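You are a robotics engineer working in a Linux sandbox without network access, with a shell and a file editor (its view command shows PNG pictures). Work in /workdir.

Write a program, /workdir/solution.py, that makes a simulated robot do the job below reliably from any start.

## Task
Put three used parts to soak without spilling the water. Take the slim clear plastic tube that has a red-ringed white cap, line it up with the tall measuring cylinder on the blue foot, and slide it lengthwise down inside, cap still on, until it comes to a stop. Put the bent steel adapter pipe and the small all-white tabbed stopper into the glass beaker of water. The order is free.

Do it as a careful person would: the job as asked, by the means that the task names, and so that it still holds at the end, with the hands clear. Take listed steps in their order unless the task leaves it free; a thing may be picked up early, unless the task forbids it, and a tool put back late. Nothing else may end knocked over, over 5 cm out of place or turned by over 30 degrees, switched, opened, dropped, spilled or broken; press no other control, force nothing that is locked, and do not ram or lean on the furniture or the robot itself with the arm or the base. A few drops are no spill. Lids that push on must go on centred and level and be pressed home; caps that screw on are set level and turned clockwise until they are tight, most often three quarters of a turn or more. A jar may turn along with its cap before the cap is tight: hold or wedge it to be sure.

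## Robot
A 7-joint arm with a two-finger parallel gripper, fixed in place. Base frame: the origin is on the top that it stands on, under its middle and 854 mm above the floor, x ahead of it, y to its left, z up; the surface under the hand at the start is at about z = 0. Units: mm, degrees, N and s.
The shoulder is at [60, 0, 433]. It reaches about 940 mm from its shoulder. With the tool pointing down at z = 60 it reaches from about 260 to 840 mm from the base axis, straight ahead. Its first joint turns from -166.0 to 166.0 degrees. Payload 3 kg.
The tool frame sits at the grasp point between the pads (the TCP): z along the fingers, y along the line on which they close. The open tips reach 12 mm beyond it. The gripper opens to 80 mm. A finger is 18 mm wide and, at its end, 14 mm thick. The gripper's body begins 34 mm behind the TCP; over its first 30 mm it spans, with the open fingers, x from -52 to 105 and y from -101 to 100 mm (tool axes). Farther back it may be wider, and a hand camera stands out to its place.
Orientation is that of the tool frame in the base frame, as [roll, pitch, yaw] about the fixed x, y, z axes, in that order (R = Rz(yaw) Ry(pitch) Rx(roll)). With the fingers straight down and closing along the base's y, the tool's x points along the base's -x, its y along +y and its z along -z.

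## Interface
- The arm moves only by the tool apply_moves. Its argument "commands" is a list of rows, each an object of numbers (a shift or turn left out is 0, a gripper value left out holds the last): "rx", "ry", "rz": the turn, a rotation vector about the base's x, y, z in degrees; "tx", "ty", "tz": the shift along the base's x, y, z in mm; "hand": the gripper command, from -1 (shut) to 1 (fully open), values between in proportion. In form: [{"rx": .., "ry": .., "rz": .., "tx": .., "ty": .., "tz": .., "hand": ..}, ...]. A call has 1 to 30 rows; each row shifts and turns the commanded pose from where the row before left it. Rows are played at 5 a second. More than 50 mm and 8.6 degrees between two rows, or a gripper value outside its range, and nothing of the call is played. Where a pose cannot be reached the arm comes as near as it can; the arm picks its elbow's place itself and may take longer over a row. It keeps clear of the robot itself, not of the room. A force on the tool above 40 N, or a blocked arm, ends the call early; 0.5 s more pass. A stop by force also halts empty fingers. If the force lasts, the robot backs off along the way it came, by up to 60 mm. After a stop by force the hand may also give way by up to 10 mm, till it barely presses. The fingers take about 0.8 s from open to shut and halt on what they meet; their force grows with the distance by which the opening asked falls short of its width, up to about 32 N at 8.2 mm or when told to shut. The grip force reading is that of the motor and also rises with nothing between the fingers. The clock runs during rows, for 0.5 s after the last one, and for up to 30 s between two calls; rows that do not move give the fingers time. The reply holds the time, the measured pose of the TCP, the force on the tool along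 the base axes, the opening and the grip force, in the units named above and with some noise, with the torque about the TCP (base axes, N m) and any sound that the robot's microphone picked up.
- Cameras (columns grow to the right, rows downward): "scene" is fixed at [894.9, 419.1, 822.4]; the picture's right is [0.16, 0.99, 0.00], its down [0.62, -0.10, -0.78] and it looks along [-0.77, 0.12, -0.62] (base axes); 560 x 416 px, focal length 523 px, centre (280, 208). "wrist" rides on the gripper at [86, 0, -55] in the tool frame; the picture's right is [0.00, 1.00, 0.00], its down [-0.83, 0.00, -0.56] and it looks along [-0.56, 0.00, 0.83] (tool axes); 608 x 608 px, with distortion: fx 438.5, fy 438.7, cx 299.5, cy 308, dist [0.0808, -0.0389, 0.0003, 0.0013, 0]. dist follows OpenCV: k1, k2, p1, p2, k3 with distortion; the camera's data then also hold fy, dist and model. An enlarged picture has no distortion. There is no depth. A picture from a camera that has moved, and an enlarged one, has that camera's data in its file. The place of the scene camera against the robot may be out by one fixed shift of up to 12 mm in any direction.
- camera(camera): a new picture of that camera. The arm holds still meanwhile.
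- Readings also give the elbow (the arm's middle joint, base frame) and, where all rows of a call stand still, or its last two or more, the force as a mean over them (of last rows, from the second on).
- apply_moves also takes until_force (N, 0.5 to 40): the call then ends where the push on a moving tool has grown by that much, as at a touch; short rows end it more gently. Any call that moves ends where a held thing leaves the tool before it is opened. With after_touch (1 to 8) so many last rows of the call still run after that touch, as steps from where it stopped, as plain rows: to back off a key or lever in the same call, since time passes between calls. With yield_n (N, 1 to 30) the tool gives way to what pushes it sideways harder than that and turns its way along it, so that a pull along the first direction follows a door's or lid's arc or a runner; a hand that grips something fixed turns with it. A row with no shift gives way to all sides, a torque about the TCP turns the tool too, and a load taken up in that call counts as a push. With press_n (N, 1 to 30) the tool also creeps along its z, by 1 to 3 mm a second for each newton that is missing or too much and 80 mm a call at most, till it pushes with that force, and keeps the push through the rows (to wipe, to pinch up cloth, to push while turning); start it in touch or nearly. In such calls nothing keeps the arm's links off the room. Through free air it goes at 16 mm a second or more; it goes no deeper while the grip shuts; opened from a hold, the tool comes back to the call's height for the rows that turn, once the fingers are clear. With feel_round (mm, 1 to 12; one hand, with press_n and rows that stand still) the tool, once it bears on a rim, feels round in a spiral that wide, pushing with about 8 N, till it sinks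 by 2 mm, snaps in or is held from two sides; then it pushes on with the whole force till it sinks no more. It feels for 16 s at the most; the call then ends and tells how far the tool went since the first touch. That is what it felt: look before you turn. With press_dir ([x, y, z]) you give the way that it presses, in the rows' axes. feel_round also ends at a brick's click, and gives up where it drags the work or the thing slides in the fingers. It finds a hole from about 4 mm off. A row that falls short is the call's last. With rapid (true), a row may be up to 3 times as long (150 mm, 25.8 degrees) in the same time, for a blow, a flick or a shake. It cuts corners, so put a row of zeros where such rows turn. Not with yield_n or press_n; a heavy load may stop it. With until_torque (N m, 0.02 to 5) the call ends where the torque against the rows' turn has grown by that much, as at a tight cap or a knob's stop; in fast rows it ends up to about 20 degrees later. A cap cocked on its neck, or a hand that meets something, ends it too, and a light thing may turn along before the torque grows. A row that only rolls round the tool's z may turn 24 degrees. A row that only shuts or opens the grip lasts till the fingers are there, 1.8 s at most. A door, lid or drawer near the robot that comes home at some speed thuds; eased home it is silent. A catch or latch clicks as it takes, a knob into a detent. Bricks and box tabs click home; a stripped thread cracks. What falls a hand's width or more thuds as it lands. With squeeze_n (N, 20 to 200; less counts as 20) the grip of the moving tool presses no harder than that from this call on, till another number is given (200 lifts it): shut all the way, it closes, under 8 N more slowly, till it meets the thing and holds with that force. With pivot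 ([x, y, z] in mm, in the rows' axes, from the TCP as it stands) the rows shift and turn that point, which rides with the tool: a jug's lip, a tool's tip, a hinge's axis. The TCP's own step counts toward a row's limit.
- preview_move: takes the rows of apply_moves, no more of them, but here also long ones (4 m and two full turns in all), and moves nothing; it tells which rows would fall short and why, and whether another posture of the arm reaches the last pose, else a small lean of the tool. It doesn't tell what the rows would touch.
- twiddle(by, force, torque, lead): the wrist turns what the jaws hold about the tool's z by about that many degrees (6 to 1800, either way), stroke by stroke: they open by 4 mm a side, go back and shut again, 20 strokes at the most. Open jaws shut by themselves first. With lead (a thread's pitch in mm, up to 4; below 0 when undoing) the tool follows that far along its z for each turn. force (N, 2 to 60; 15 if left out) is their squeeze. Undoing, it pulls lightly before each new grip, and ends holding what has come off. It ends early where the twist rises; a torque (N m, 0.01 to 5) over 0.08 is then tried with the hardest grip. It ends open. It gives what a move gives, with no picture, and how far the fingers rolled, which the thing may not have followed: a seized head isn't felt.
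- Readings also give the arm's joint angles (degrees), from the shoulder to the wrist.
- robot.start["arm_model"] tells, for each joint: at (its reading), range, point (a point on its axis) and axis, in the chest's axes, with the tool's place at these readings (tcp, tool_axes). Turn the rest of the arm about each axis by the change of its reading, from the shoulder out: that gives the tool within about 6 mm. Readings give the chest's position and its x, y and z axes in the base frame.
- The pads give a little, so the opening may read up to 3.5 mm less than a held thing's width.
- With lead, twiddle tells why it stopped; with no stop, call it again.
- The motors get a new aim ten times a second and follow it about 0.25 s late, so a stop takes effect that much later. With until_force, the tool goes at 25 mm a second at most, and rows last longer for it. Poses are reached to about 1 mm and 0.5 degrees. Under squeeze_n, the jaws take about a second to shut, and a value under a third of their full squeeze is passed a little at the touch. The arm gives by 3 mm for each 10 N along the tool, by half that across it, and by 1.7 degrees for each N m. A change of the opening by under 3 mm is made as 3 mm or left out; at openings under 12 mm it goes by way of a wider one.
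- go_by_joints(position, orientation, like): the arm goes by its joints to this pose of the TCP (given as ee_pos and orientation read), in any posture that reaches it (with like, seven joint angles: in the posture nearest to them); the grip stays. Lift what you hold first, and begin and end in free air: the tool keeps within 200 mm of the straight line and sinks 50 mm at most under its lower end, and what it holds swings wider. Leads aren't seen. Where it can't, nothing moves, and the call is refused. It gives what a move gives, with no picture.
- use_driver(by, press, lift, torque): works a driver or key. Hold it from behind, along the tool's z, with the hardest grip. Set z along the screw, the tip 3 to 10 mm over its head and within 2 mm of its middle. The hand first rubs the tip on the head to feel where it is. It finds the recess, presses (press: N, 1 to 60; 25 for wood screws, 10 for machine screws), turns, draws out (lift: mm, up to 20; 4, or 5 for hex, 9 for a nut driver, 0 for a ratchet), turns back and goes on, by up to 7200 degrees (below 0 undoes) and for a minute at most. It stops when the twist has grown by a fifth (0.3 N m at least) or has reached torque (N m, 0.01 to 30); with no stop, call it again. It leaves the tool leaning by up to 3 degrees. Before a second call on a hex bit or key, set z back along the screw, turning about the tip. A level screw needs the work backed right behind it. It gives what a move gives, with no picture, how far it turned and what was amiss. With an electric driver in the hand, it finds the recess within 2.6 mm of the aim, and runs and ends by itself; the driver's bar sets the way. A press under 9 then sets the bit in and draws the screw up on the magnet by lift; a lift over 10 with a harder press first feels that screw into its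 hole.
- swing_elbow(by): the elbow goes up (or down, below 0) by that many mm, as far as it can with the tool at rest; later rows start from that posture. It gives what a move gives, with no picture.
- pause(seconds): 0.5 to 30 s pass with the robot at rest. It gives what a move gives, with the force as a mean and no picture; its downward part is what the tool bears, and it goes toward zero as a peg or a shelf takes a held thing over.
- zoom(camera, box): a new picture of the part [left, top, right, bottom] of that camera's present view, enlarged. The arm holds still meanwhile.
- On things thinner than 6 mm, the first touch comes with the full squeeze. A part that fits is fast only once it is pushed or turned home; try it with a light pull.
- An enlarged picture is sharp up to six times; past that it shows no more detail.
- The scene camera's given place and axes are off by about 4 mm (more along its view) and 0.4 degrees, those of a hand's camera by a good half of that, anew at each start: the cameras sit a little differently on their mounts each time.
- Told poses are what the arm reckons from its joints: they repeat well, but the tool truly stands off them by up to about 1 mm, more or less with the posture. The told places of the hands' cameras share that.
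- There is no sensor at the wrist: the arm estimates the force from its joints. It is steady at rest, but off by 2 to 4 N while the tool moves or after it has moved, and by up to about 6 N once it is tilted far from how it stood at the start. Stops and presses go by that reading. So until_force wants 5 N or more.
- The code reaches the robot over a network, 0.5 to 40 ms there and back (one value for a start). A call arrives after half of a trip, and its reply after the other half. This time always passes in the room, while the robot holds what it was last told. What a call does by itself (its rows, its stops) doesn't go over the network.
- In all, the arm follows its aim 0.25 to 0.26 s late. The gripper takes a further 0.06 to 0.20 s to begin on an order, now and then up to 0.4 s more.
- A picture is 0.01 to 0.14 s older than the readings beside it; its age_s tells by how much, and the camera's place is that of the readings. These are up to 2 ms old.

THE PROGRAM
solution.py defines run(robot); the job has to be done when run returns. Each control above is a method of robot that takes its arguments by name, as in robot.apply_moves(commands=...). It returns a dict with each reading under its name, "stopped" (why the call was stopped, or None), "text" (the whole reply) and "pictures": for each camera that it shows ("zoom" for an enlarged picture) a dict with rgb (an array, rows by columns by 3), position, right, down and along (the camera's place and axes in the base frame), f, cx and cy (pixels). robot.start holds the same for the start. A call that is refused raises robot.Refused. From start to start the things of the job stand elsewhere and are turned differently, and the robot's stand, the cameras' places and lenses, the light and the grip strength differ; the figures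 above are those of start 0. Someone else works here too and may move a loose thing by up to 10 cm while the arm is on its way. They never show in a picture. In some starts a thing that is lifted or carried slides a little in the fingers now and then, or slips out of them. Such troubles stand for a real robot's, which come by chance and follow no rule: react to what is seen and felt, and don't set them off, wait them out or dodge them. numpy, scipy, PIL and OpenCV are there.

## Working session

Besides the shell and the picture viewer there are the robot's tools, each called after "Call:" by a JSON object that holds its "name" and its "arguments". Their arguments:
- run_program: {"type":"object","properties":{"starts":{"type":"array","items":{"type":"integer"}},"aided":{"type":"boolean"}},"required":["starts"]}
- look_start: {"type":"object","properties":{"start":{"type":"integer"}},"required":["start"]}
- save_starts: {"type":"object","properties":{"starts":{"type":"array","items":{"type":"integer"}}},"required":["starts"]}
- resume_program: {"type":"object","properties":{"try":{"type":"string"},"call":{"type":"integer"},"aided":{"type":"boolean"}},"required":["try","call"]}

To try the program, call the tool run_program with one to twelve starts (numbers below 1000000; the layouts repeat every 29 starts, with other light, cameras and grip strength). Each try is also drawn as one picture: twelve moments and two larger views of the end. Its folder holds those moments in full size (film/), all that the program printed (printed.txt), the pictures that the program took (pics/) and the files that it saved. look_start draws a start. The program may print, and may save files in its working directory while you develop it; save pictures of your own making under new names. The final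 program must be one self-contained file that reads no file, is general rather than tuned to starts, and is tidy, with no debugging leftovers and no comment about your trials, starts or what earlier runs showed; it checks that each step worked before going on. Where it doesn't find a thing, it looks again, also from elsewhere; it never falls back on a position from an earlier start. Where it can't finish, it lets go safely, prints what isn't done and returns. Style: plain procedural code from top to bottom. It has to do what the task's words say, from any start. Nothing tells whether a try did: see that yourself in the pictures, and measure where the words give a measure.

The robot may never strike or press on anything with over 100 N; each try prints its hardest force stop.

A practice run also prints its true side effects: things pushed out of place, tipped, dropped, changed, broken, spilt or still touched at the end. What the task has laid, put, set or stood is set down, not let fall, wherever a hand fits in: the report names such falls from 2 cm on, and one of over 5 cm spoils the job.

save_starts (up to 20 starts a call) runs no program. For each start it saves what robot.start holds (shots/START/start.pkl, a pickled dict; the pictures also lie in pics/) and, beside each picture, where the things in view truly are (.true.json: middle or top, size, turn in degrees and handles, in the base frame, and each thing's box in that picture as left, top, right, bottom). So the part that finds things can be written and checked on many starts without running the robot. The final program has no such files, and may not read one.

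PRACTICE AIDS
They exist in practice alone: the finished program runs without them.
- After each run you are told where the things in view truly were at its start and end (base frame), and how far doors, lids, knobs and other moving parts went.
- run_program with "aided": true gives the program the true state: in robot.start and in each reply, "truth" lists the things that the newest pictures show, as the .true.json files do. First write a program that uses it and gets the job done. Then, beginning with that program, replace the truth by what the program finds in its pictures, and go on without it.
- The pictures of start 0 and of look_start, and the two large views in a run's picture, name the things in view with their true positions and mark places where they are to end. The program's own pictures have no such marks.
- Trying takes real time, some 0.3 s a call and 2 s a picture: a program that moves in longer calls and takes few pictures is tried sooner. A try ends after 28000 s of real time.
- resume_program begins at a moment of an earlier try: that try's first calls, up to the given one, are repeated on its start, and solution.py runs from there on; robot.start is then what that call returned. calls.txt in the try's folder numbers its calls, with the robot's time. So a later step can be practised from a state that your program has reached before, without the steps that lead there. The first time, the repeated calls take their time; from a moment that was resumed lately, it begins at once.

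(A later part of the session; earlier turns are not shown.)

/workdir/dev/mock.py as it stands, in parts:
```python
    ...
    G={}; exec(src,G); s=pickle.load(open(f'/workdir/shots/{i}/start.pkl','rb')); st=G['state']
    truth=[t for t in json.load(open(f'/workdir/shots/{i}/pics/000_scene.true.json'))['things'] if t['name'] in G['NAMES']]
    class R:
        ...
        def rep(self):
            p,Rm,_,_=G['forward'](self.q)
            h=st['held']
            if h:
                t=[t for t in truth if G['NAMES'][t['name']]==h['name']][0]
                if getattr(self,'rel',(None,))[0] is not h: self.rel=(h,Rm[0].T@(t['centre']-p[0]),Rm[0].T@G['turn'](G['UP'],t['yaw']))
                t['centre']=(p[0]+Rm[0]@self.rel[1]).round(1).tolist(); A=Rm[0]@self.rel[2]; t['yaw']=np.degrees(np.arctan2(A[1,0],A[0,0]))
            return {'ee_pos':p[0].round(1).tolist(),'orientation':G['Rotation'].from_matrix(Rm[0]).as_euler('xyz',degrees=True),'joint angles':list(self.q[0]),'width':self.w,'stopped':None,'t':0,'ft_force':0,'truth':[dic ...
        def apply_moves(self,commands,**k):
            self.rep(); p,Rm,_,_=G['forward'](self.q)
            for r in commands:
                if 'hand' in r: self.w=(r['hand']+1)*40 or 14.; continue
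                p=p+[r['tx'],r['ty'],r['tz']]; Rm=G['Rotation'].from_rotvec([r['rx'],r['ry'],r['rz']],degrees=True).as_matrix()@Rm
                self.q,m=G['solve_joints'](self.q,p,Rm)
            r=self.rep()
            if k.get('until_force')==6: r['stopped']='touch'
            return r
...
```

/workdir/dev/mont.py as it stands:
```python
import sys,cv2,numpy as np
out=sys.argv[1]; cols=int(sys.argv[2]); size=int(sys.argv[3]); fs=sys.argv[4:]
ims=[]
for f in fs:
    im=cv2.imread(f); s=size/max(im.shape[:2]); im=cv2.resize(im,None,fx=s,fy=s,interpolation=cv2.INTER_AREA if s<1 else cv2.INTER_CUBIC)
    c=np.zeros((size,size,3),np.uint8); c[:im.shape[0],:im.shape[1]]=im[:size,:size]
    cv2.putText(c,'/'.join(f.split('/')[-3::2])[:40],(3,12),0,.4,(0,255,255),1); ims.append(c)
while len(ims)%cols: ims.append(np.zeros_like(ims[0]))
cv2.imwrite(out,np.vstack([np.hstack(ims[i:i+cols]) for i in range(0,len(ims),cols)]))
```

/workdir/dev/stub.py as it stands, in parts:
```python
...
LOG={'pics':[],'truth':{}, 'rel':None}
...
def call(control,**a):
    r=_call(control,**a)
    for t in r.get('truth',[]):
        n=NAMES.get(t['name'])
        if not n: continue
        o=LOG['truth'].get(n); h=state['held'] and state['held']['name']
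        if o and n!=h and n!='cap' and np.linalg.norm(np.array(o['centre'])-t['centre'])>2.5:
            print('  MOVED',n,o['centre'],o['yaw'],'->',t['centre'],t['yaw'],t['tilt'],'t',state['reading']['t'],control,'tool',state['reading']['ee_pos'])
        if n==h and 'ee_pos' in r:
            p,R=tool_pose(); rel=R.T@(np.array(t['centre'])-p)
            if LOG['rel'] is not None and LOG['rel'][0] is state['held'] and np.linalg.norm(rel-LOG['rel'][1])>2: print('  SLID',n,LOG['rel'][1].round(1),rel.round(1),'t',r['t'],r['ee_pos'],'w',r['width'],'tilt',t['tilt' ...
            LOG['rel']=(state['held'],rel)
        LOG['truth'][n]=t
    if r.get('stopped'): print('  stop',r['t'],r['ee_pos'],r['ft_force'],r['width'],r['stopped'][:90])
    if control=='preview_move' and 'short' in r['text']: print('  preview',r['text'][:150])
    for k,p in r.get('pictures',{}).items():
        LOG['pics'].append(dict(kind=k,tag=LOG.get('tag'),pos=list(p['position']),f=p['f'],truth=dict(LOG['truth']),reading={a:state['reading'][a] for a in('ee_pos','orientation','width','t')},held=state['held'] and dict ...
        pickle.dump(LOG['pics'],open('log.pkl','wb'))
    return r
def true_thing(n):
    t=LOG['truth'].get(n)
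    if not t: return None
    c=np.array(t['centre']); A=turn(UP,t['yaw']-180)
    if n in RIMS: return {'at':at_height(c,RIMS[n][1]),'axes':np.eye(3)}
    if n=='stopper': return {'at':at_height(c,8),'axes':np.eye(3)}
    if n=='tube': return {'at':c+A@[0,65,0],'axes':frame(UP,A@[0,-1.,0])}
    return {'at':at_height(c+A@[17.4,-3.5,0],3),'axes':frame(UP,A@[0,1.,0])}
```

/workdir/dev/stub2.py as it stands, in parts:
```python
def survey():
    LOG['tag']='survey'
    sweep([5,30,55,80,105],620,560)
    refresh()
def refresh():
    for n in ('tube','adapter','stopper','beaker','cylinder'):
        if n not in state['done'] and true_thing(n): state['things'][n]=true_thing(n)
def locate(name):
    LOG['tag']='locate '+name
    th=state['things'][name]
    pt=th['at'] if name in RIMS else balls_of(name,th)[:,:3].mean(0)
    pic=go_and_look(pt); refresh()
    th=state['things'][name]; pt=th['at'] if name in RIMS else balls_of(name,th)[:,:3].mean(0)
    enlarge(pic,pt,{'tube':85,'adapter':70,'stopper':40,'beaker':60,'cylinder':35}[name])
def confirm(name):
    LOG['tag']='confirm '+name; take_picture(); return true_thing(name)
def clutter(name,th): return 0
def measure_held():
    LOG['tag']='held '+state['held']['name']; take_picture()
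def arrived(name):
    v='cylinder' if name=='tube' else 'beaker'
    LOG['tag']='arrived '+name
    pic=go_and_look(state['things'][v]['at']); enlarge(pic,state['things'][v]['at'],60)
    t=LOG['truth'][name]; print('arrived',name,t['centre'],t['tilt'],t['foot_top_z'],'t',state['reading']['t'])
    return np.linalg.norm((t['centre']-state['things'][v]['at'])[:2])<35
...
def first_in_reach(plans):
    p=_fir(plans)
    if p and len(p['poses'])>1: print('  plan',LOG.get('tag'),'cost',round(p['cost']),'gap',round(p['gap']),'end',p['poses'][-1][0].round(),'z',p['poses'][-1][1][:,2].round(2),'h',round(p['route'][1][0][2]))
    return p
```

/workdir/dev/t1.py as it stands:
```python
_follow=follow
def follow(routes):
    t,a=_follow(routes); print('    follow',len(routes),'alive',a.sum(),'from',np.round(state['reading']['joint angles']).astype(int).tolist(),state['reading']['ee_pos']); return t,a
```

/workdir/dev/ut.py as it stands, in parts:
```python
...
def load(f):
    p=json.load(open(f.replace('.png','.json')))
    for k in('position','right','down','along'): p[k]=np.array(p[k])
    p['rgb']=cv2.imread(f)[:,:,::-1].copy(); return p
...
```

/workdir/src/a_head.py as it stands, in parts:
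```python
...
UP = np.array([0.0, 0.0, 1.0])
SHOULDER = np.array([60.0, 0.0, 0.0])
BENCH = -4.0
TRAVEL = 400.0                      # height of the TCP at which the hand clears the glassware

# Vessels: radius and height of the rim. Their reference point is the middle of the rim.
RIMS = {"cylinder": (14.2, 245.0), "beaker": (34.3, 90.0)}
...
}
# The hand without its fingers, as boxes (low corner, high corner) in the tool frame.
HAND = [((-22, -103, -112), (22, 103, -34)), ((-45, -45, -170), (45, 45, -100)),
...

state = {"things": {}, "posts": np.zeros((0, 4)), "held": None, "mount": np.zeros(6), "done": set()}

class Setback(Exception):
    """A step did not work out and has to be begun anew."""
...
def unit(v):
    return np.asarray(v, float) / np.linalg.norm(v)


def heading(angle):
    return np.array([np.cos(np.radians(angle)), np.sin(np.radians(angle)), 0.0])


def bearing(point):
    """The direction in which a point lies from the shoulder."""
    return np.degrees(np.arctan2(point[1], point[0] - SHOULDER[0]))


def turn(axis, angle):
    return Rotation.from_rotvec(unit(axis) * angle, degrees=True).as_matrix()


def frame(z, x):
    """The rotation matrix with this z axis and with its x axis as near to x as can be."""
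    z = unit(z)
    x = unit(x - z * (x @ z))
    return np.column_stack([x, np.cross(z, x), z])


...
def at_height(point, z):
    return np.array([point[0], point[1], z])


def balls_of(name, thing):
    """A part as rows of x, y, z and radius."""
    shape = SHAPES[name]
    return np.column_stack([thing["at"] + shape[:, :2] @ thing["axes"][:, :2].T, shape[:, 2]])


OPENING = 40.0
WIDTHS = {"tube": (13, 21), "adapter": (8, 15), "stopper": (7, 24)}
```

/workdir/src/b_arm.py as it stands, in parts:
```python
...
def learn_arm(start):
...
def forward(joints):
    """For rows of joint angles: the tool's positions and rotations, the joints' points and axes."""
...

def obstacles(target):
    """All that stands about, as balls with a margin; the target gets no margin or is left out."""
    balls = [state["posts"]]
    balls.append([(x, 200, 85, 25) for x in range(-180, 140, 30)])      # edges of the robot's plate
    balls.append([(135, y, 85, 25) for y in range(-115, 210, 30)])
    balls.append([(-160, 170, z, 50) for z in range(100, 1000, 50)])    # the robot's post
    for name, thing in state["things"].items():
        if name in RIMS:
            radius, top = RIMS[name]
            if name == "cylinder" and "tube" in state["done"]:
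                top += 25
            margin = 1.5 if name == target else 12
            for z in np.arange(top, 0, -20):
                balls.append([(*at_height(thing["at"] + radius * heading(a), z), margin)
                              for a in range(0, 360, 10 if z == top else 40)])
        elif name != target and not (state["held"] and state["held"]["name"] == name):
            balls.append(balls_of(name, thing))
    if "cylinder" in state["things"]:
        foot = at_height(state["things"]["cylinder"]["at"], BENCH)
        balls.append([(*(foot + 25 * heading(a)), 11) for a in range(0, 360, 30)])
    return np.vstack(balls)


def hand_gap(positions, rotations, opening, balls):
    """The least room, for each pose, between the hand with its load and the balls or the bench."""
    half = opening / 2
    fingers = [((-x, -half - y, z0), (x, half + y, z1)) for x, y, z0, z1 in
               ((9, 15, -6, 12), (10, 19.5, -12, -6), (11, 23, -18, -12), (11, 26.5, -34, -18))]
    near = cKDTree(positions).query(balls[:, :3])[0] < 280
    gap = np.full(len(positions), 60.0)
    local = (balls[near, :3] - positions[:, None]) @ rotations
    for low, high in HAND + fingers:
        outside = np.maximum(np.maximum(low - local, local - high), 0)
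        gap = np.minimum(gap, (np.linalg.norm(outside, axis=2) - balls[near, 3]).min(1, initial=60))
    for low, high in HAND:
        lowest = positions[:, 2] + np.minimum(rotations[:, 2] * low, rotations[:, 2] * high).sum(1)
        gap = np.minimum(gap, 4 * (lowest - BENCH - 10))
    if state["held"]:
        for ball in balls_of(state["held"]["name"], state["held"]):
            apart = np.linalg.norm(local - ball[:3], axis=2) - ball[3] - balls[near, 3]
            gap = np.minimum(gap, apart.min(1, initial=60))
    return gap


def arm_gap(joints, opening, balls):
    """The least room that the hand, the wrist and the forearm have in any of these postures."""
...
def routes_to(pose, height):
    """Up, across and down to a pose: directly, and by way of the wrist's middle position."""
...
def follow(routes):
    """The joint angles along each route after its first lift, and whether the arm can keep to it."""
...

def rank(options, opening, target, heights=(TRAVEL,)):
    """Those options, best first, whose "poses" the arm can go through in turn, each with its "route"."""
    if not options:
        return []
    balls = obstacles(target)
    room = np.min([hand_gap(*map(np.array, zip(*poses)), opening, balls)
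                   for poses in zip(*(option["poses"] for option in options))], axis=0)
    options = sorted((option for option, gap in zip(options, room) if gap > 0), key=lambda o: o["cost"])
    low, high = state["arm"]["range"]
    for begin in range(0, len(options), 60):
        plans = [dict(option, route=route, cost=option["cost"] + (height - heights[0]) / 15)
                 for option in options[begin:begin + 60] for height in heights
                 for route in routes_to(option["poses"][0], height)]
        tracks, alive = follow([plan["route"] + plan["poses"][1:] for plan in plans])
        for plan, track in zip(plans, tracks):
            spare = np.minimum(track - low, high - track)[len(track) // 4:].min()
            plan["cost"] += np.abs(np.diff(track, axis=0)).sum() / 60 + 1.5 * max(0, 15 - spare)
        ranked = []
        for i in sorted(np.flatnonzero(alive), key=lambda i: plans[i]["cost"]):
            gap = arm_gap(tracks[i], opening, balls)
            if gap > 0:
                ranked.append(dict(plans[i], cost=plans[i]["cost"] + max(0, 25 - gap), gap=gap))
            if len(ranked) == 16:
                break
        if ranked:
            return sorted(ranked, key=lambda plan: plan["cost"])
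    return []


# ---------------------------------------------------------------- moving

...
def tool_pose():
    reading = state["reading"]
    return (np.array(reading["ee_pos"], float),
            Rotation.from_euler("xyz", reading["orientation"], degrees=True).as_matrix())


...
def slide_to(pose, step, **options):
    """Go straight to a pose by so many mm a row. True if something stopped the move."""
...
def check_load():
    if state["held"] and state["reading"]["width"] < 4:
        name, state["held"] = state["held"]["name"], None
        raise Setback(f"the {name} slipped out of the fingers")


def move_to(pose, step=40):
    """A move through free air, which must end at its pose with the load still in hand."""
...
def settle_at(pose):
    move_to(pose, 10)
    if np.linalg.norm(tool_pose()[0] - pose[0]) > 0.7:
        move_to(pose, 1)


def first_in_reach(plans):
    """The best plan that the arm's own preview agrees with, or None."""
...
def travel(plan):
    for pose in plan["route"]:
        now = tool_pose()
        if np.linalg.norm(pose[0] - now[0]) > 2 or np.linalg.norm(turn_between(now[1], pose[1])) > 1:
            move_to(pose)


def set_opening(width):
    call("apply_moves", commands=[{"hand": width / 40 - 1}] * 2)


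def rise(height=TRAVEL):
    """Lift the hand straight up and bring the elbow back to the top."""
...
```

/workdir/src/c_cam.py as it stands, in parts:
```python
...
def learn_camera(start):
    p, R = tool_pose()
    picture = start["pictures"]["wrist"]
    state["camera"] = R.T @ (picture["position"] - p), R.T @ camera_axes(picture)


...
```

```bash
cd /workdir; python3 - <<'E'
s=open('src/a_head.py').read()
a=s.index('# Vessels: radius'); b=s.index('# The hand without')
s=s[:a]+'''OPENING = 44.0                      # of the fingers on their way to a grasp

# The reference points: the middle of a vessel's rim, of the stopper's disc, of the tube's red ring
# (x runs to the tip) and of the adapter's bend (x runs to the plain end, BEND to the flange).
LEVELS = {"cylinder": 245.0, "beaker": 90.0, "stopper": 8.0, "tube": 9.0, "adapter": 3.0}
RIMS = {"cylinder": 14.2, "beaker": 34.3}
WIDTHS = {"cylinder": (24, 34), "stopper": (7, 24), "tube": (13, 21), "adapter": (8, 15)}
BARREL, TABS, TIP = 9.0, 14.0, 117.0            # the tube's radius; how far its tabs and tip lie
PIPE, LEG = 6.4, 48.0                           # the adapter's radius and the length of its legs
BEND = np.array([-np.sqrt(0.5), np.sqrt(0.5), 0.0])
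# Each thing as balls (x, y, z, radius) round its reference point.
SHAPES = {
    "cylinder": np.array([(14.2 * np.cos(a), 14.2 * np.sin(a), -z, 1.5)
                          for z in range(0, 240, 15) for a in np.radians(range(0, 360, 45))]
                         + [(26 * np.cos(a), 26 * np.sin(a), -247, 9) for a in np.radians(range(0, 360, 30))]),
    "beaker": np.array([(34.3 * np.cos(a), 34.3 * np.sin(a), -z, 1.5)
                        for z in range(0, 90, 20) for a in np.radians(range(0, 360, 20 if z else 10))]),
    "stopper": np.array([(0, 0, 0, 12.0)]),
    "tube": np.array([(x, 0, 0, BARREL) for x in range(0, 100, 8)] + [(TIP - 3, 0, 0, 3)]),
    "adapter": np.array([(s, 0, 0, PIPE) for s in range(42, -1, -6)]
                        + [(*(s * BEND), PIPE) for s in range(6, 40, 6)] + [(*(44 * BEND), 10.5)]),
}
'''+s[b:]
s=s.replace('''TRAVEL = 400.0                      # height of the TCP at which the hand clears the glassware

OPENING''','''TRAVEL = 400.0                      # height of the TCP at which the hand clears the glassware
OPENING''')
a=s.index('def balls_of')
s=s[:a]+'''def balls_of(name, thing):
    """A thing as rows of x, y, z and radius."""
    shape = SHAPES[name]
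    return np.column_stack([thing["at"] + shape[:, :3] @ thing["axes"].T, shape[:, 3]])


def middle_of(name, thing):
    return thing["at"] if name in RIMS else balls_of(name, thing)[:, :3].mean(0)


def gap_between(balls, others):
    return (np.linalg.norm(balls[:, None, :3] - others[:, :3], axis=2) - balls[:, 3:] - others[:, 3]).min()


'''
open('src/a_head.py','w').write(s)

s=open('src/b_arm.py').read()
a=s.index('def obstacles'); b=s.index('def hand_gap')
s=s[:a]+'''def obstacles(*left_out):
    """All that stands about, as balls."""
    balls = [state["posts"],
             [(x, 200, 85, 20) for x in range(-180, 140, 25)],          # edges of the robot's plate
             [(135, y, 85, 20) for y in range(-115, 210, 25)],
             [(-160, 170, z, 45) for z in range(100, 1000, 50)]]        # the robot's post
    for name, thing in state["things"].items():
        if name not in left_out:
            balls.append(balls_of(name, thing))
    return np.vstack(balls)


'''+s[b:]
a=s.index('def rank('); b=s.index('# ---------------------------------------------------------------- moving')
s=s[:a]+'''def tightness(gap):
    return max(0, 30 - gap) + 3 * max(0, 12 - gap)


def rank(options, opening, target=None, heights=(TRAVEL,)):
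    """Those options, best first, whose "poses" the arm can go through in turn, each with its "route".
    The hand may come close to the target; all else gets some room."""
    if not options:
        return []
    balls = obstacles(target)
    room = np.min([hand_gap(*map(np.array, zip(*poses)), opening, balls)
                   for poses in zip(*(option["poses"] for option in options))], axis=0)
    order = np.argsort([option["cost"] + tightness(gap) for option, gap in zip(options, room)])
    options = [options[i] for i in order if room[i] > MARGIN]
    low, high = state["arm"]["range"]
    for begin in range(0, len(options), 60):
        plans = [dict(option, route=route, cost=option["cost"] + (height - heights[0]) / 15)
                 for option in options[begin:begin + 60] for height in heights
                 for route in routes_to(option["poses"][0], height)]
        tracks, alive = follow([plan["route"] + plan["poses"][1:] for plan in plans])
        for plan, track in zip(plans, tracks):
            spare = np.minimum(track - low, high - track)[len(track) // 4:].min()
            plan["cost"] += np.abs(np.diff(track, axis=0)).sum() / 60 + 1.5 * max(0, 15 - spare)
        ranked = []
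        for i in sorted(np.flatnonzero(alive), key=lambda i: plans[i]["cost"]):
            gap = arm_gap(tracks[i], opening, balls)
            entering = state["held"] and target
            if gap > MARGIN and not (entering and arm_gap(tracks[i], opening, balls_of(target, state["things"][target])) < 0):
                ranked.append(dict(plans[i], cost=plans[i]["cost"] + tightness(gap), gap=gap))
            if len(ranked) == 24:
                break
        if ranked:
            return sorted(ranked, key=lambda plan: plan["cost"])
    return []


'''+s[b:]
s=s.replace("gap = np.minimum(gap, 4 * (lowest - BENCH - 10))","gap = np.minimum(gap, 4 * (lowest - BENCH - 8))")
open('src/b_arm.py','w').write(s)
s=open('src/a_head.py').read()
s=s.replace('OPENING = 44.0 ','MARGIN = 5.0                        # the least room that a plan leaves round the hand and the arm\nOPENING = 44.0 ')
open('src/a_head.py','w').write(s)
E
cat > src/e_job.py <<'E'
# ---------------------------------------------------------------- picking up

def grasp_on(point, way, lean, flip=1):
    """The pose with the fingertips astride a point, just off the bench and leaning towards way."""
    R = frame(way * np.sin(np.radians(lean)) - UP * np.cos(np.radians(lean)), flip * way)
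    return at_height(point, BENCH + 1.5 + 12 * abs(R[2, 2]) + 9 * abs(R[2, 0])), R


def option_for(pose, cost, **notes):
    """Come down on a grasp from above; the way in slants where the reach is short."""
    p, R = pose
    inward = max(0.0, np.linalg.norm((p - SHOULDER)[:2]) - 800) / 3 * heading(bearing(p))
    return {"cost": cost, "poses": [(p + 70 * UP - inward, R), pose], **notes}


def working_grasps(name, thing):
    """Grasps from which a part can go into its vessel: the long parts are taken by one end."""
    at, axes = thing["at"], thing["axes"]
    if name == "stopper":
        return [option_for(grasp_on(at - heading(side) * 5 * np.sin(np.radians(lean)), heading(side), lean, flip),
                           lean / 4, release=25)
                for side, lean, flip in product(bearing(at) + np.arange(0, 360, 15), (0, 12, 24, 38), (1, -1))]
    if name == "tube":
        ends = [(at + (TABS - 4.5) * axes[:, 0], axes[:, 0], 0, 34, True)]
    else:
        ends = [(at + (LEG - 11) * axes[:, 0], -axes[:, 0], 0, 19, False),
                (at + (LEG - 20) * axes @ BEND, -axes @ BEND, 15, 28, False)]
    options = []
    for (point, way, cost, release, by_front), lean in product(ends, (30, 15, 0) if name == "tube" else (40, 25, 12, 0)):
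        way = unit(way * (1, 1, 0))
        front = 12 * np.sin(np.radians(lean)) + 9 * np.cos(np.radians(lean)) if by_front else 0
        options.append(option_for(grasp_on(point - front * way, way, lean), cost + (30 - lean) / 2, release=release))
    return options


def shifting_grasps(name, thing):
    """Any grasps that will do to move a thing a little way over the bench, each with its cost."""
    at, axes = thing["at"], thing["axes"]
    if name == "cylinder":
        return [((at - 12 * UP, frame(-UP, heading(side))), 0) for side in range(0, 360, 30)]
    if name == "stopper":
        return [(grasp_on(at - short * heading(side), heading(side), lean), 3 * short)
                for short, lean, side in product(range(4, 16), (32, 40), bearing(at) + np.array([-15, 0, 15]))]
    way = unit(axes[:, 0] * (1, 1, 0))
    spots = (35, 55, 75, 90) if name == "tube" else (14, 25, 36)
    return [(grasp_on(at + spot * way, way, lean, flip), abs(lean) / 3 + abs(spot - spots[1]) / 5)
            for spot, lean, flip in product(spots, (-30, -15, 0, 15, 30), (1, -1))]


def touch_down(pose):
    """Lower the hand to a pose; where it meets a mat just short of that, stay just above the mat."""
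    move_to((pose[0] + 0.25 * (tool_pose()[0] - pose[0]), pose[1]), 15)
    if slide_to(pose, 2.5, until_force=7):
        p = tool_pose()[0]
        if p[2] > pose[0][2] + 7:
            check_load()
            raise Setback("the hand met something on its way down")
        pose = (at_height(pose[0], p[2] + 1.0), pose[1])
    settle_at(pose)


def grab(name, plan):
    """Go to a planned grasp, make sure that the thing is still there, and shut the fingers on it."""
    set_opening(OPENING)
    travel(plan)
    thing = state["things"][name]
    seen = confirm(name)
    if seen is None or np.abs(balls_of(name, seen) - balls_of(name, thing)).max() > 6:
        raise Setback(f"the {name} is no longer where it was")
    touch_down(plan["poses"][1])
    set_opening(0)
    p, R = tool_pose()
    least, most = WIDTHS[name]
    if not least < state["reading"]["width"] < most:
        set_opening(OPENING)
        raise Setback(f"the fingers missed the {name}")
    held = {"name": name, "at": R.T @ (thing["at"] - p), "axes": R.T @ thing["axes"]}
    if name not in RIMS:
        balls = balls_of(name, held)
        held["at"][1] -= balls[(balls[:, :3] ** 2).sum(1).argmin(), 1]
    state["held"] = held
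    del state["things"][name]


def let_go(opening):
    """Open the fingers and note where that leaves the thing."""
    p, R = tool_pose()
    held, state["held"] = state["held"], None
    state["things"][held["name"]] = {"at": p + R @ held["at"], "axes": R @ held["axes"]}
    set_opening(opening)


def displaced(name, thing, offset, angle):
    """A thing turned about its middle and shifted."""
    middle = middle_of(name, thing)
    return {"at": middle + offset + turn(UP, angle) @ (thing["at"] - middle), "axes": turn(UP, angle) @ thing["axes"]}


def spots_near(name, distances, angles):
    """Bare spots to which a thing can be carried straight, as (cost, the thing there), best first."""
    thing, others = state["things"][name], obstacles(name)
    room_here = gap_between(balls_of(name, thing), others)
    spots = []
    for side, far, angle in product(range(0, 360, 30), distances, angles):
        way = [displaced(name, thing, share * far * heading(side), share * angle) for share in np.linspace(0.1, 1, 7)]
        room = [gap_between(balls_of(name, there), others) for there in way]
        if min(room) > min(12, room_here - 1) and room[-1] > 25:
            spots.append((far / 10 + abs(angle) / 8 + clutter(name, way[-1]), way[-1]))
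    return sorted(spots, key=lambda spot: spot[0])


def plan_carry(name, there):
    """A plan to take a thing, lift it a little and set it down there; or None."""
    thing = state["things"][name]
    spin = there["axes"] @ thing["axes"].T
    options = []
    for (p, R), cost in shifting_grasps(name, thing):
        option = option_for((p, R), cost)
        end = (there["at"] + spin @ (p - thing["at"]), spin @ R)
        lifted = p + 0.3 * (option["poses"][0][0] - p)
        option["poses"] += [(lifted, R), (at_height(end[0], lifted[2]), end[1]), end]
        options.append(option)
    return first_in_reach(rank(options, OPENING, name))


def carry(name, plan):
    grab(name, plan)
    move_to(plan["poses"][2], 6)
    move_to(plan["poses"][3], 10)
    touch_down(plan["poses"][4])
    let_go(OPENING)
    move_to((plan["poses"][4][0] + 60 * UP, plan["poses"][4][1]), 12)


def reach_of(option):
    """How far the arm has to stretch for a grasp."""
    p, R = option["poses"][1]
    return np.linalg.norm((p - 200 * R[:, 2] - SHOULDER)[:2])


def make_room(name):
    """Move a part to a spot at which it can be taken properly. Where the cylinder bars the
    way to the part, stand it aside first; tidy_cylinder brings it back."""
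    options = [dict(grasp, cost=cost + grasp["cost"] / 2, there=there)
               for cost, there in spots_near(name, (40, 70, 100, 130), (0,) if name == "stopper" else (0, -40, 40, -90, 90))
               for grasp in sorted(working_grasps(name, there), key=reach_of)[:4]]
    spots = [option["there"] for option in rank(options, OPENING, name)[:8]]
    for there in spots:
        plan = plan_carry(name, there)
        if plan:
            print(f"moving the {name} to where it can be taken properly")
            return carry(name, plan)
    if spots and "cylinder" in state["things"] and not state["home"] and "tube" not in state["done"]:
        locate("cylinder")
        home = state["things"]["cylinder"]
        for _, aside in spots_near("cylinder", (100, 140, 180), (0,))[:20]:
            state["things"]["cylinder"] = aside
            helps = plan_carry(name, spots[0])
            state["things"]["cylinder"] = home
            plan = helps and plan_carry("cylinder", aside)
            if plan:
                print(f"standing the cylinder aside to get at the {name}")
                state["home"] = home
                return carry("cylinder", plan)
    raise Setback(f"there is no room to take the {name}")


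def tidy_cylinder():
    """Stand the cylinder back where it was, if it has been moved."""
    if state["home"]:
        locate("cylinder")
        if np.linalg.norm(state["things"]["cylinder"]["at"] - state["home"]["at"]) > 20:
            plan = plan_carry("cylinder", state["home"])
            if not plan:
                raise Setback("there is no way to stand the cylinder back")
            carry("cylinder", plan)
        state["home"] = None


def pick_up(name):
    for _ in range(4):
        locate(name)
        plan = first_in_reach(rank(working_grasps(name, state["things"][name]), OPENING, name))
        if plan and name == "tube" and state["home"]:
            tidy_cylinder()
        elif plan:
            grab(name, plan)
            state["held"]["release"] = plan["release"]
            move_to(plan["poses"][0], 12)
            return
        else:
            make_room(name)
    raise Setback(f"there is no room to take the {name}")


# ---------------------------------------------------------------- putting in

def hanging_poses(down, centre):
    """Tool rotations that point the held part's line (in tool axes) straight down, with the offset of its point."""
    upright = frame(down, np.array([0.0, 0.0, 1.0]))
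    for side in range(0, 360, 15):
        R = frame(-UP, heading(side)) @ upright.T
        yield R, R @ centre


def insertion_poses(R):
    """The tool's poses with the tube's tip over the cylinder and with its tabs on the rim."""
    held = state["held"]
    rim = state["things"]["cylinder"]["at"] + UP
    return [(rim + clear * UP - R @ (held["at"] + along * held["axes"][:, 0]), R)
            for along, clear in ((TIP, 20), (TABS, 0))]


def hang_tube():
    """Slide the held tube down into the cylinder until its tabs bear on the rim."""
    for _ in range(3):
        rise()
        locate("cylinder")
        measure_held()
        held = state["held"]
        options = [{"cost": 0, "poses": insertion_poses(R)} for R, _ in hanging_poses(held["axes"][:, 0], held["at"])]
        plan = first_in_reach(rank(options, held["release"], "cylinder", (TRAVEL + 15,)))
        if not plan:
            raise Setback("there is no way to the cylinder's mouth")
        travel(plan)
        measure_held()
        R = plan["poses"][0][1]
        R = Rotation.align_vectors([-UP], [R @ held["axes"][:, 0]])[0].as_matrix() @ R
        above, home = insertion_poses(R)
        settle_at(above)
        stopped = slide_to((home[0] + 7 * UP, R), 4, until_force=7) or slide_to((home[0] - 6 * UP, R), 0.8, until_force=6)
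        check_load()
        short = tool_pose()[0][2] - home[0][2]
        if stopped and short < 10:
            slide_to((tool_pose()[0] + 1.0 * UP, R), 1)
            let_go(held["release"])
            move_to((home[0] + 50 * UP, R), 10)
            return
        print("the tube did not go home; drawing it out again")
        move_to(above, 10)
    raise Setback("the tube does not go into the cylinder")


def beaker_options():
    """Ways to lower the held part into the middle of the beaker, each as deep as the hand allows."""
    held = state["held"]
    rim = state["things"]["beaker"]["at"]
    balls = balls_of(held["name"], held)
    if held["name"] == "stopper":
        rotations = [frame(lean * heading(bearing(rim)) - UP, heading(side))
                     for side, lean in product(range(0, 360, 20), (0, 0.3))]
        offsets = [np.zeros(3)] * len(rotations)
    else:
        top, bottom = sorted((balls[0, :3], balls[-1, :3]), key=np.linalg.norm)
        rotations, offsets = zip(*[pose for lean, share in product((0, 8, 16), (0.3, 0.45)) for pose in hanging_poses(
            turn((0, 1, 0), -lean) @ (bottom - top), 0.75 * (top + share * (bottom - top)) + 0.25 * held["at"])])
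    glass = balls_of("beaker", state["things"]["beaker"])
    options = []
    for R, offset in zip(rotations, offsets):
        hang = (balls[:, 3] - balls[:, :3] @ R[2]).max()
        levels = np.arange(rim[2] + hang + 20, BENCH + 5 + hang, -2.0)
        positions = np.array([at_height(rim - offset, z) for z in levels])
        fits = hand_gap(positions, np.array([R] * len(levels)), held["release"], glass) > 3
        depth = np.cumprod(fits).sum() - 1
        if depth > 0 and levels[depth] - hang < rim[2] - 5:
            options.append({"cost": levels[depth] - hang, "poses": [(positions[0], R), (positions[depth], R)]})
    return options


def lower_into_beaker():
    held = state["held"]
    locate("beaker")
    measure_held()
    plan = first_in_reach(rank(beaker_options(), held["release"], "beaker", (220, TRAVEL)))
    if not plan:
        raise Setback("there is no way to the beaker's mouth")
    travel(plan)
    measure_held()
    above, inside = plan["poses"]
    settle_at(above)
    stopped = slide_to(inside, 4, until_force=7)
    check_load()
    if stopped and tool_pose()[0][2] > inside[0][2] + 15:
        move_to(above, 10)
        raise Setback(f"the {held['name']} caught on the beaker")
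    let_go(held["release"])
    del state["things"][held["name"]]
    move_to(above, 8)


def run(robot):
    state["robot"], state["reading"] = robot, robot.start
    learn_arm(robot.start)
    learn_camera(robot.start)
    survey()
    for name in ("stopper", "adapter", "tube"):
        for _ in range(4):
            try:
                if not state["held"]:
                    pick_up(name)
                hang_tube() if name == "tube" else lower_into_beaker()
                rise()
                if arrived(name):
                    state["done"].add(name)
                    tidy_cylinder()
                    break
            except Setback as setback:
                print(setback)
                rise()
    print("done:", state["done"])
E
sed -i 's/"done": set()}/"done": set(), "home": None}/' src/a_head.py
python3 - <<'E'
s=open('/workdir/dev/stub.py').read()
s=s.replace("at_height(c,RIMS[n][1])","at_height(c,LEVELS[n])")
s=s.replace("if o and n!=h and n!='cap' and","if o and n!=h and n!='cap' and not(n in('stopper','adapter') and 20<o['centre'][2] and t['centre'][2]>20) and")
s=s.replace("if r.get('stopped'): print","if r.get('stopped') and 'as much as was asked' not in r['stopped'] and r['stopped']!='touch': print")
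s=s.replace("if control=='preview_move' and 'short' in r['text']: print('  preview',r['text'][:150])","if control=='preview_move' and 'short' in r['text']: note('  preview',r['text'][:150])")
s+='''def note(*a):
    with open('notes.txt','a') as f: print(*a,file=f)
'''
open('/workdir/dev/stub.py','w').write(s)
s=open('/workdir/dev/stub2.py').read()
s=s.replace("print('  plan'","note('  plan'").replace("print('arrived'","note('arrived'")
s=s.replace("if n not in state['done'] and true_thing(n)","if n not in state['done'] and not(state['held'] and state['held']['name']==n) and true_thing(n)")
s=s.replace("    th=state['things'][name]\n    pt=","    refresh(); th=state['things'][name]\n    pt=")
open('/workdir/dev/stub2.py','w').write(s)
s=open('/workdir/dev/mock.py').read()
s=s.replace('''truth=[t for t in json.load(open(f'/workdir/shots/{i}/pics/000_scene.true.json'))['things'] if t['name'] in G['NAMES']]''',
'''truth=list({t['name']:t for c in('scene','wrist') for t in json.load(open(f'/workdir/shots/{i}/pics/000_{c}.true.json'))['things'] if t['name'] in G['NAMES']}.values())
    if os.environ.get('V'): G['note']=print''')
s=s.replace("or 14.; continue","or (30. if self.rep()['ee_pos'][2]>200 else 14.); continue")
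open('/workdir/dev/mock.py','w').write(s)
E
cat > dev/mockall.sh <<'E'
export OMP_NUM_THREADS=1
F=src/a_head.py,src/b_arm.py,src/c_cam.py,src/e_job.py,dev/stub.py,dev/stub2.py
python3 dev/mock.py $F $(seq 0 14) > /tmp/m1.txt 2>&1 &  python3 dev/mock.py $F $(seq 15 28) > /tmp/m2.txt 2>&1; wait
cat /tmp/m1.txt /tmp/m2.txt | cut -c1-150 | tr '\n' ' ' | sed 's/=== /\n/g'
E
bash dev/mockall.sh
```

```text
start 0 done: {'stopper', 'tube', 'adapter'} time 4.8 
start 1 done: {'stopper', 'tube', 'adapter'} time 5.3 
start 2 done: {'stopper', 'tube', 'adapter'} time 5.1 
start 3 done: {'stopper', 'tube', 'adapter'} time 4.9 
start 4 done: {'stopper', 'tube', 'adapter'} time 5.1 
start 5 moving the tube to where it can be taken properly done: {'stopper', 'tube', 'adapter'} time 6.2 
start 6 standing the cylinder aside to get at the stopper moving the stopper to where it can be taken properly done: {'stopper', 'tube', 'adapter'} time 15.9 
start 7 Traceback (most recent call last):   File "/workdir/dev/mock.py", line 38, in <module>     G['run'](R()); print('time',round(time.time()-t,1))     ~~~~~~~~^^^^^   File "<string>", line 740, in run   File "<string>", line 622, in pick_up   File "<string>", line 795, in locate KeyError: 'stopper' 
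start 15 there is no room to take the stopper there is no room to take the stopper there is no room to take the stopper there is no room to take the stopper done: {'adapter', 'tube'} time 11.1 
start 16 done: {'adapter', 'tube', 'stopper'} time 5.1 
start 17 moving the stopper to where it can be taken properly moving the tube to where it can be taken properly done: {'adapter', 'tube', 'stopper'} time 8.4 
start 18 done: {'adapter', 'tube', 'stopper'} time 5.3 
start 19 Traceback (most recent call last):   File "/workdir/dev/mock.py", line 38, in <module>     G['run'](R()); print('time',round(time.time()-t,1))     ~~~~~~~~^^^^^   File "<string>", line 740, in run   File "<string>", line 622, in pick_up   File "<string>", line 795, in locate KeyError: 'stopper' 
```

```bash
cd /workdir; python3 - <<'E'
import json,collections
c=collections.Counter()
for i in range(40):
    for cam in('scene','wrist'):
        for t in json.load(open(f'shots/{i}/pics/000_{cam}.true.json'))['things']:
            c[t['name']]+=1
            if i in(7,19): print(i,cam,t)
print(c)
E
```

```text
7 scene {'name': 'plastic reservoir tube', 'centre': [331.0, 532.0, 9.0], 'size': [29.0, 21.0, 104.0], 'yaw': -135.0, 'tilt': 90, 'foot_top_z': [-5.0, 23.0], 'box': [323, 344, 354, 387]}
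7 scene {'name': 'measuring cylinder', 'centre': [176.0, 605.0, 121.0], 'size': [66.0, 57.0, 250.0], 'yaw': 56.0, 'tilt': 0, 'foot_top_z': [-4.0, 246.0], 'box': [332, 223, 370, 308]}
7 scene {'name': 'white tabbed stopper', 'centre': [377.0, 655.0, 6.0], 'size': [20.0, 20.0, 20.0], 'yaw': -166.0, 'tilt': 0, 'foot_top_z': [-4.0, 16.0], 'box': [397, 369, 407, 379]}
7 scene {'name': 'lab beaker', 'centre': [36.0, 693.0, 44.0], 'size': [75.0, 71.0, 95.0], 'yaw': 39.0, 'tilt': 0, 'foot_top_z': [-4.0, 91.0], 'box': [349, 205, 384, 252]}
7 scene {'name': 'bent steel adapter', 'centre': [33.0, 394.0, 5.0], 'size': [48.0, 21.0, 89.0], 'yaw': -135.0, 'tilt': 92, 'foot_top_z': [-11.0, 20.0], 'box': [228, 248, 263, 271]}
7 wrist {'name': 'plastic reservoir tube', 'centre': [331.0, 532.0, 9.0], 'size': [29.0, 21.0, 104.0], 'yaw': -135.0, 'tilt': 90, 'foot_top_z': [-5.0, 23.0], 'box': [323, 344, 374, 382]}
7 wrist {'name': 'measuring cylinder', 'centre': [176.0, 605.0, 121.0], 'size': [66.0, 57.0, 250.0], 'yaw': 56.0, 'tilt': 0, 'foot_top_z': [-4.0, 246.0], 'box': [377, 264, 460, 417]}
7 wrist {'name': 'white tabbed stopper', 'centre': [377.0, 655.0, 6.0], 'size': [20.0, 20.0, 20.0], 'yaw': -166.0, 'tilt': 0, 'foot_top_z': [-4.0, 16.0], 'box': [409, 378, 421, 391]}
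7 wrist {'name': 'lab beaker', 'centre': [36.0, 693.0, 44.0], 'size': [75.0, 71.0, 95.0], 'yaw': 39.0, 'tilt': 0, 'foot_top_z': [-4.0, 91.0], 'box': [454, 162, 544, 247]}
7 wrist {'name': 'bent steel adapter', 'centre': [33.0, 394.0, 5.0], 'size': [48.0, 21.0, 89.0], 'yaw': -135.0, 'tilt': 92, 'foot_top_z': [-11.0, 20.0], 'box': [222, 171, 289, 209]}
19 scene {'name': 'plastic reservoir tube', 'centre': [402.0, 461.0, 9.0], 'size': [29.0, 21.0, 104.0], 'yaw': -135.0, 'tilt': 90, 'foot_top_z': [-5.0, 23.0], 'box': [200, 256, 224, 283]}
19 scene {'name': 'measuring cylinder', 'centre': [332.0, 648.0, 121.0], 'size': [66.0, 57.0, 250.0], 'yaw': 158.0, 'tilt': 0, 'foot_top_z': [-4.0, 246.0], 'box': [120, 212, 162, 323]}
19 scene {'name': 'white tabbed stopper', 'centre': [147.0, 374.0, 6.0], 'size': [20.0, 20.0, 20.0], 'yaw': -26.0, 'tilt': 0, 'foot_top_z': [-4.0, 16.0], 'box': [291, 318, 300, 327]}
19 scene {'name': 'lab beaker', 'centre': [6.0, 481.0, 44.0], 'size': [75.0, 71.0, 95.0], 'yaw': -137.0, 'tilt': 0, 'foot_top_z': [-4.0, 91.0], 'box': [261, 343, 303, 411]}
19 scene {'name': 'bent steel adapter', 'centre': [104.0, 324.0, 5.0], 'size': [48.0, 21.0, 89.0], 'yaw': -135.0, 'tilt': 92, 'foot_top_z': [-11.0, 20.0], 'box': [310, 313, 341, 344]}
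19 wrist {'name': 'plastic reservoir tube', 'centre': [402.0, 461.0, 9.0], 'size': [29.0, 21.0, 104.0], 'yaw': -135.0, 'tilt': 90, 'foot_top_z': [-5.0, 23.0], 'box': [273, 372, 317, 405]}
19 wrist {'name': 'measuring cylinder', 'centre': [332.0, 648.0, 121.0], 'size': [66.0, 57.0, 250.0], 'yaw': 158.0, 'tilt': 0, 'foot_top_z': [-4.0, 246.0], 'box': [378, 345, 440, 489]}
19 wrist {'name': 'white tabbed stopper', 'centre': [147.0, 374.0, 6.0], 'size': [20.0, 20.0, 20.0], 'yaw': -26.0, 'tilt': 0, 'foot_top_z': [-4.0, 16.0], 'box': [228, 267, 242, 279]}
19 wrist {'name': 'lab beaker', 'centre': [6.0, 481.0, 44.0], 'size': [75.0, 71.0, 95.0], 'yaw': -137.0, 'tilt': 0, 'foot_top_z': [-4.0, 91.0], 'box': [276, 156, 333, 232]}
19 wrist {'name': 'bent steel adapter', 'centre': [104.0, 324.0, 5.0], 'size': [48.0, 21.0, 89.0], 'yaw': -135.0, 'tilt': 92, 'foot_top_z': [-11.0, 20.0], 'box': [173, 231, 231, 263]}
Counter({'plastic reservoir tube': 80, 'measuring cylinder': 80, 'white tabbed stopper': 80, 'lab beaker': 80, 'bent steel adapter': 80, 'front carton flap': 48, 'back carton flap': 38, 'tall carton': 6, 'wide glass flask': 2, 'black flask cap': 2})
```

```bash
cd /workdir; cat > /tmp/t2.py <<'E'
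_ag=arm_gap
def arm_gap(joints,opening,balls):
    g=_ag(joints,opening,balls)
    if g<MARGIN and LOG.get('n',0)<6:
        LOG['n']=LOG.get('n',0)+1
        gs=[_ag(joints[i:i+1],opening,balls) for i in range(len(joints))]; i=np.argmin(gs)
        bs=[_ag(joints[i:i+1],opening,balls[k:k+1]) for k in range(len(balls))]
        print('   gap',round(g,1),'at',i,'of',len(joints),joints[i].round(),'ball',balls[np.argmin(bs)].round(),forward(joints[i:i+1])[0].round())
    return g
E
cp /tmp/t2.py dev/t2.py; export OMP_NUM_THREADS=1; V=1 python3 dev/mock.py src/a_head.py,src/b_arm.py,src/c_cam.py,src/e_job.py,dev/stub.py,dev/stub2.py,dev/t1.py,dev/t2.py 15 2>&1 | cut -c1-200 | head -24;  V=1 python3 dev/mock.py src/a_head.py,src/b_arm.py,src/c_cam.py,src/e_job.py,dev/stub.py,dev/stub2.py,dev/t1.py,dev/t2.py 7 2>&1 | cut -c1-200 | head -12
```

```text
=== start 15
    follow 24 alive 23 from [64, -26, -6, 125, -3, 81, 59] [294.2, 346.7, 565.8]
   gap -38.5 at 21 of 23 [102. -10.  17. 115. -24.  88. -39.] ball [-160.  170.  750.   45.] [[-95. 443. 533.]]
   gap -36.3 at 21 of 23 [107.  -9.  12. 115. -24.  89. -39.] ball [-160.  170.  750.   45.] [[-95. 443. 533.]]
   gap 3.2 at 21 of 23 [ 98.  -1.  16. 103. -13.  99. -19.] ball [-160.  170.  750.   45.] [[-84. 461. 536.]]
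   gap 3.5 at 21 of 23 [104.  -1.  10. 103. -13.  99. -19.] ball [-160.  170.  750.   45.] [[-84. 461. 536.]]
   gap -60.8 at 21 of 23 [112. -21.  11. 131. -34.  73. -59.] ball [-160.  170.  650.   45.] [[-96. 422. 529.]]
   gap -44.0 at 21 of 23 [102. -26.  11. 127. -10.  90. -18.] ball [-160.  170.  750.   45.] [[-56. 360. 547.]]
    follow 28 alive 28 from [93, 2, 12, 98, 0, 102, 0] [-66.1, 471.2, 537.2]
    follow 28 alive 28 from [73, -9, -8, 115, 25, 89, 38] [176.2, 454.7, 533.0]
    follow 28 alive 28 from [77, -9, -6, 114, -27, 90, -37] [299.7, 403.8, 533.0]
    follow 28 alive 28 from [49, -11, -32, 115, 21, 87, 41] [482.9, 203.2, 533.0]
    follow 168 alive 140 from [53, -11, -30, 114, -30, 92, -34] [523.3, 76.0, 533.0]
    follow 18 alive 16 from [86, 47, 2, 62, -35, 81, -70] [196.1, 735.8, 356.6]
    follow 168 alive 81 from [86, 47, 2, 62, -35, 81, -70] [196.1, 735.8, 356.6]
there is no room to take the stopper
    follow 168 alive 123 from [74, 31, 8, 87, -42, 47, -104] [246.9, 739.5, 400.0]
    follow 18 alive 16 from [76, 26, 7, 100, -48, 41, -96] [200.9, 704.8, 356.7]
    follow 168 alive 99 from [76, 26, 7, 100, -48, 41, -96] [200.9, 704.8, 356.7]
there is no room to take the stopper
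    follow 168 alive 123 from [74, 31, 8, 87, -42, 47, -104] [246.9, 739.5, 400.0]
    follow 18 alive 16 from [76, 26, 7, 100, -48, 41, -96] [200.8, 704.7, 356.6]
    follow 168 alive 99 from [76, 26, 7, 100, -48, 41, -96] [200.8, 704.7, 356.6]
there is no room to take the stopper
=== start 7
    follow 24 alive 23 from [64, -19, 37, 123, 12, 73, 96] [-73.6, 456.7, 511.2]
   gap -49.2 at 21 of 23 [ 80. -12.  37. 115. -20.  87. -42.] ball [-160.  170.  750.   45.] [[-94. 443. 534.]]
   gap -43.3 at 21 of 23 [ 91. -11.  27. 115. -22.  88. -41.] ball [-160.  170.  750.   45.] [[-94. 443. 534.]]
   gap -14.4 at 0 of 23 [ 65. -19.  37. 123.  12.  73.  96.] ball [-160.  170.  750.   45.] [[-74. 457. 511.]]
   gap -26.3 at 7 of 23 [ 77. -24.  27. 131.   9.  60.  32.] ball [-160.  170.  700.   45.] [[-77. 458. 519.]]
   gap -63.2 at 21 of 23 [ 96. -23.  24. 131. -28.  70. -63.] ball [-160.  170.  650.   45.] [[-95. 422. 530.]]
   gap -49.7 at 19 of 23 [ 85. -27.  24. 126.  -3.  89. -11.] ball [-160.  170.  750.   45.] [[-57. 369. 544.]]
    follow 28 alive 28 from [64, -19, 37, 123, 12, 73, 96] [-73.6, 456.7, 511.2]
    follow 28 alive 28 from [64, -19, 37, 123, 12, 73, 96] [-73.6, 456.7, 511.2]
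    follow 28 alive 28 from [64, -19, 37, 123, 12, 73, 96] [-73.6, 456.7, 511.2]
    follow 28 alive 28 from [64, -19, 37, 123, 12, 73, 96] [-73.6, 456.7, 511.2]
```

```bash
cd /workdir; python3 dev/mont.py /tmp/m.png 3 520 shots/7/pics/000_scene.png shots/10/pics/000_scene.png shots/22/pics/000_scene.png shots/8/pics/000_scene.png shots/23/pics/000_scene.png shots/19/pics/000_scene.png; ls runs/009_start0 runs/009_start0/pics | head -80
```

```text
runs/009_start0:
calls.txt
film
film.png
log.pkl
pics
printed.txt
solution.py

runs/009_start0/pics:
000_scene.json
000_scene.png
000_wrist.json
000_wrist.png
005_wrist.json
005_wrist.png
011_wrist.json
011_wrist.png
017_wrist.json
017_wrist.png
023_wrist.json
023_wrist.png
029_wrist.json
029_wrist.png
034_wrist.json
034_wrist.png
035_zoom.json
035_zoom.png
044_wrist.json
044_wrist.png
058_wrist.json
058_wrist.png
059_zoom.json
059_zoom.png
060_wrist.json
060_wrist.png
066_wrist.json
066_wrist.png
078_wrist.json
078_wrist.png
079_zoom.json
079_zoom.png
085_wrist.json
085_wrist.png
086_zoom.json
086_zoom.png
094_wrist.json
094_wrist.png
107_wrist.json
107_wrist.png
108_zoom.json
108_zoom.png
109_wrist.json
109_wrist.png
115_wrist.json
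115_wrist.png
127_wrist.json
127_wrist.png
128_zoom.json
128_zoom.png
134_wrist.json
134_wrist.png
135_zoom.json
135_zoom.png
143_wrist.json
143_wrist.png
164_wrist.json
164_wrist.png
165_zoom.json
165_zoom.png
172_wrist.json
172_wrist.png
186_wrist.json
186_wrist.png
187_zoom.json
187_zoom.png
188_wrist.json
188_wrist.png
195_wrist.json
195_wrist.png
```

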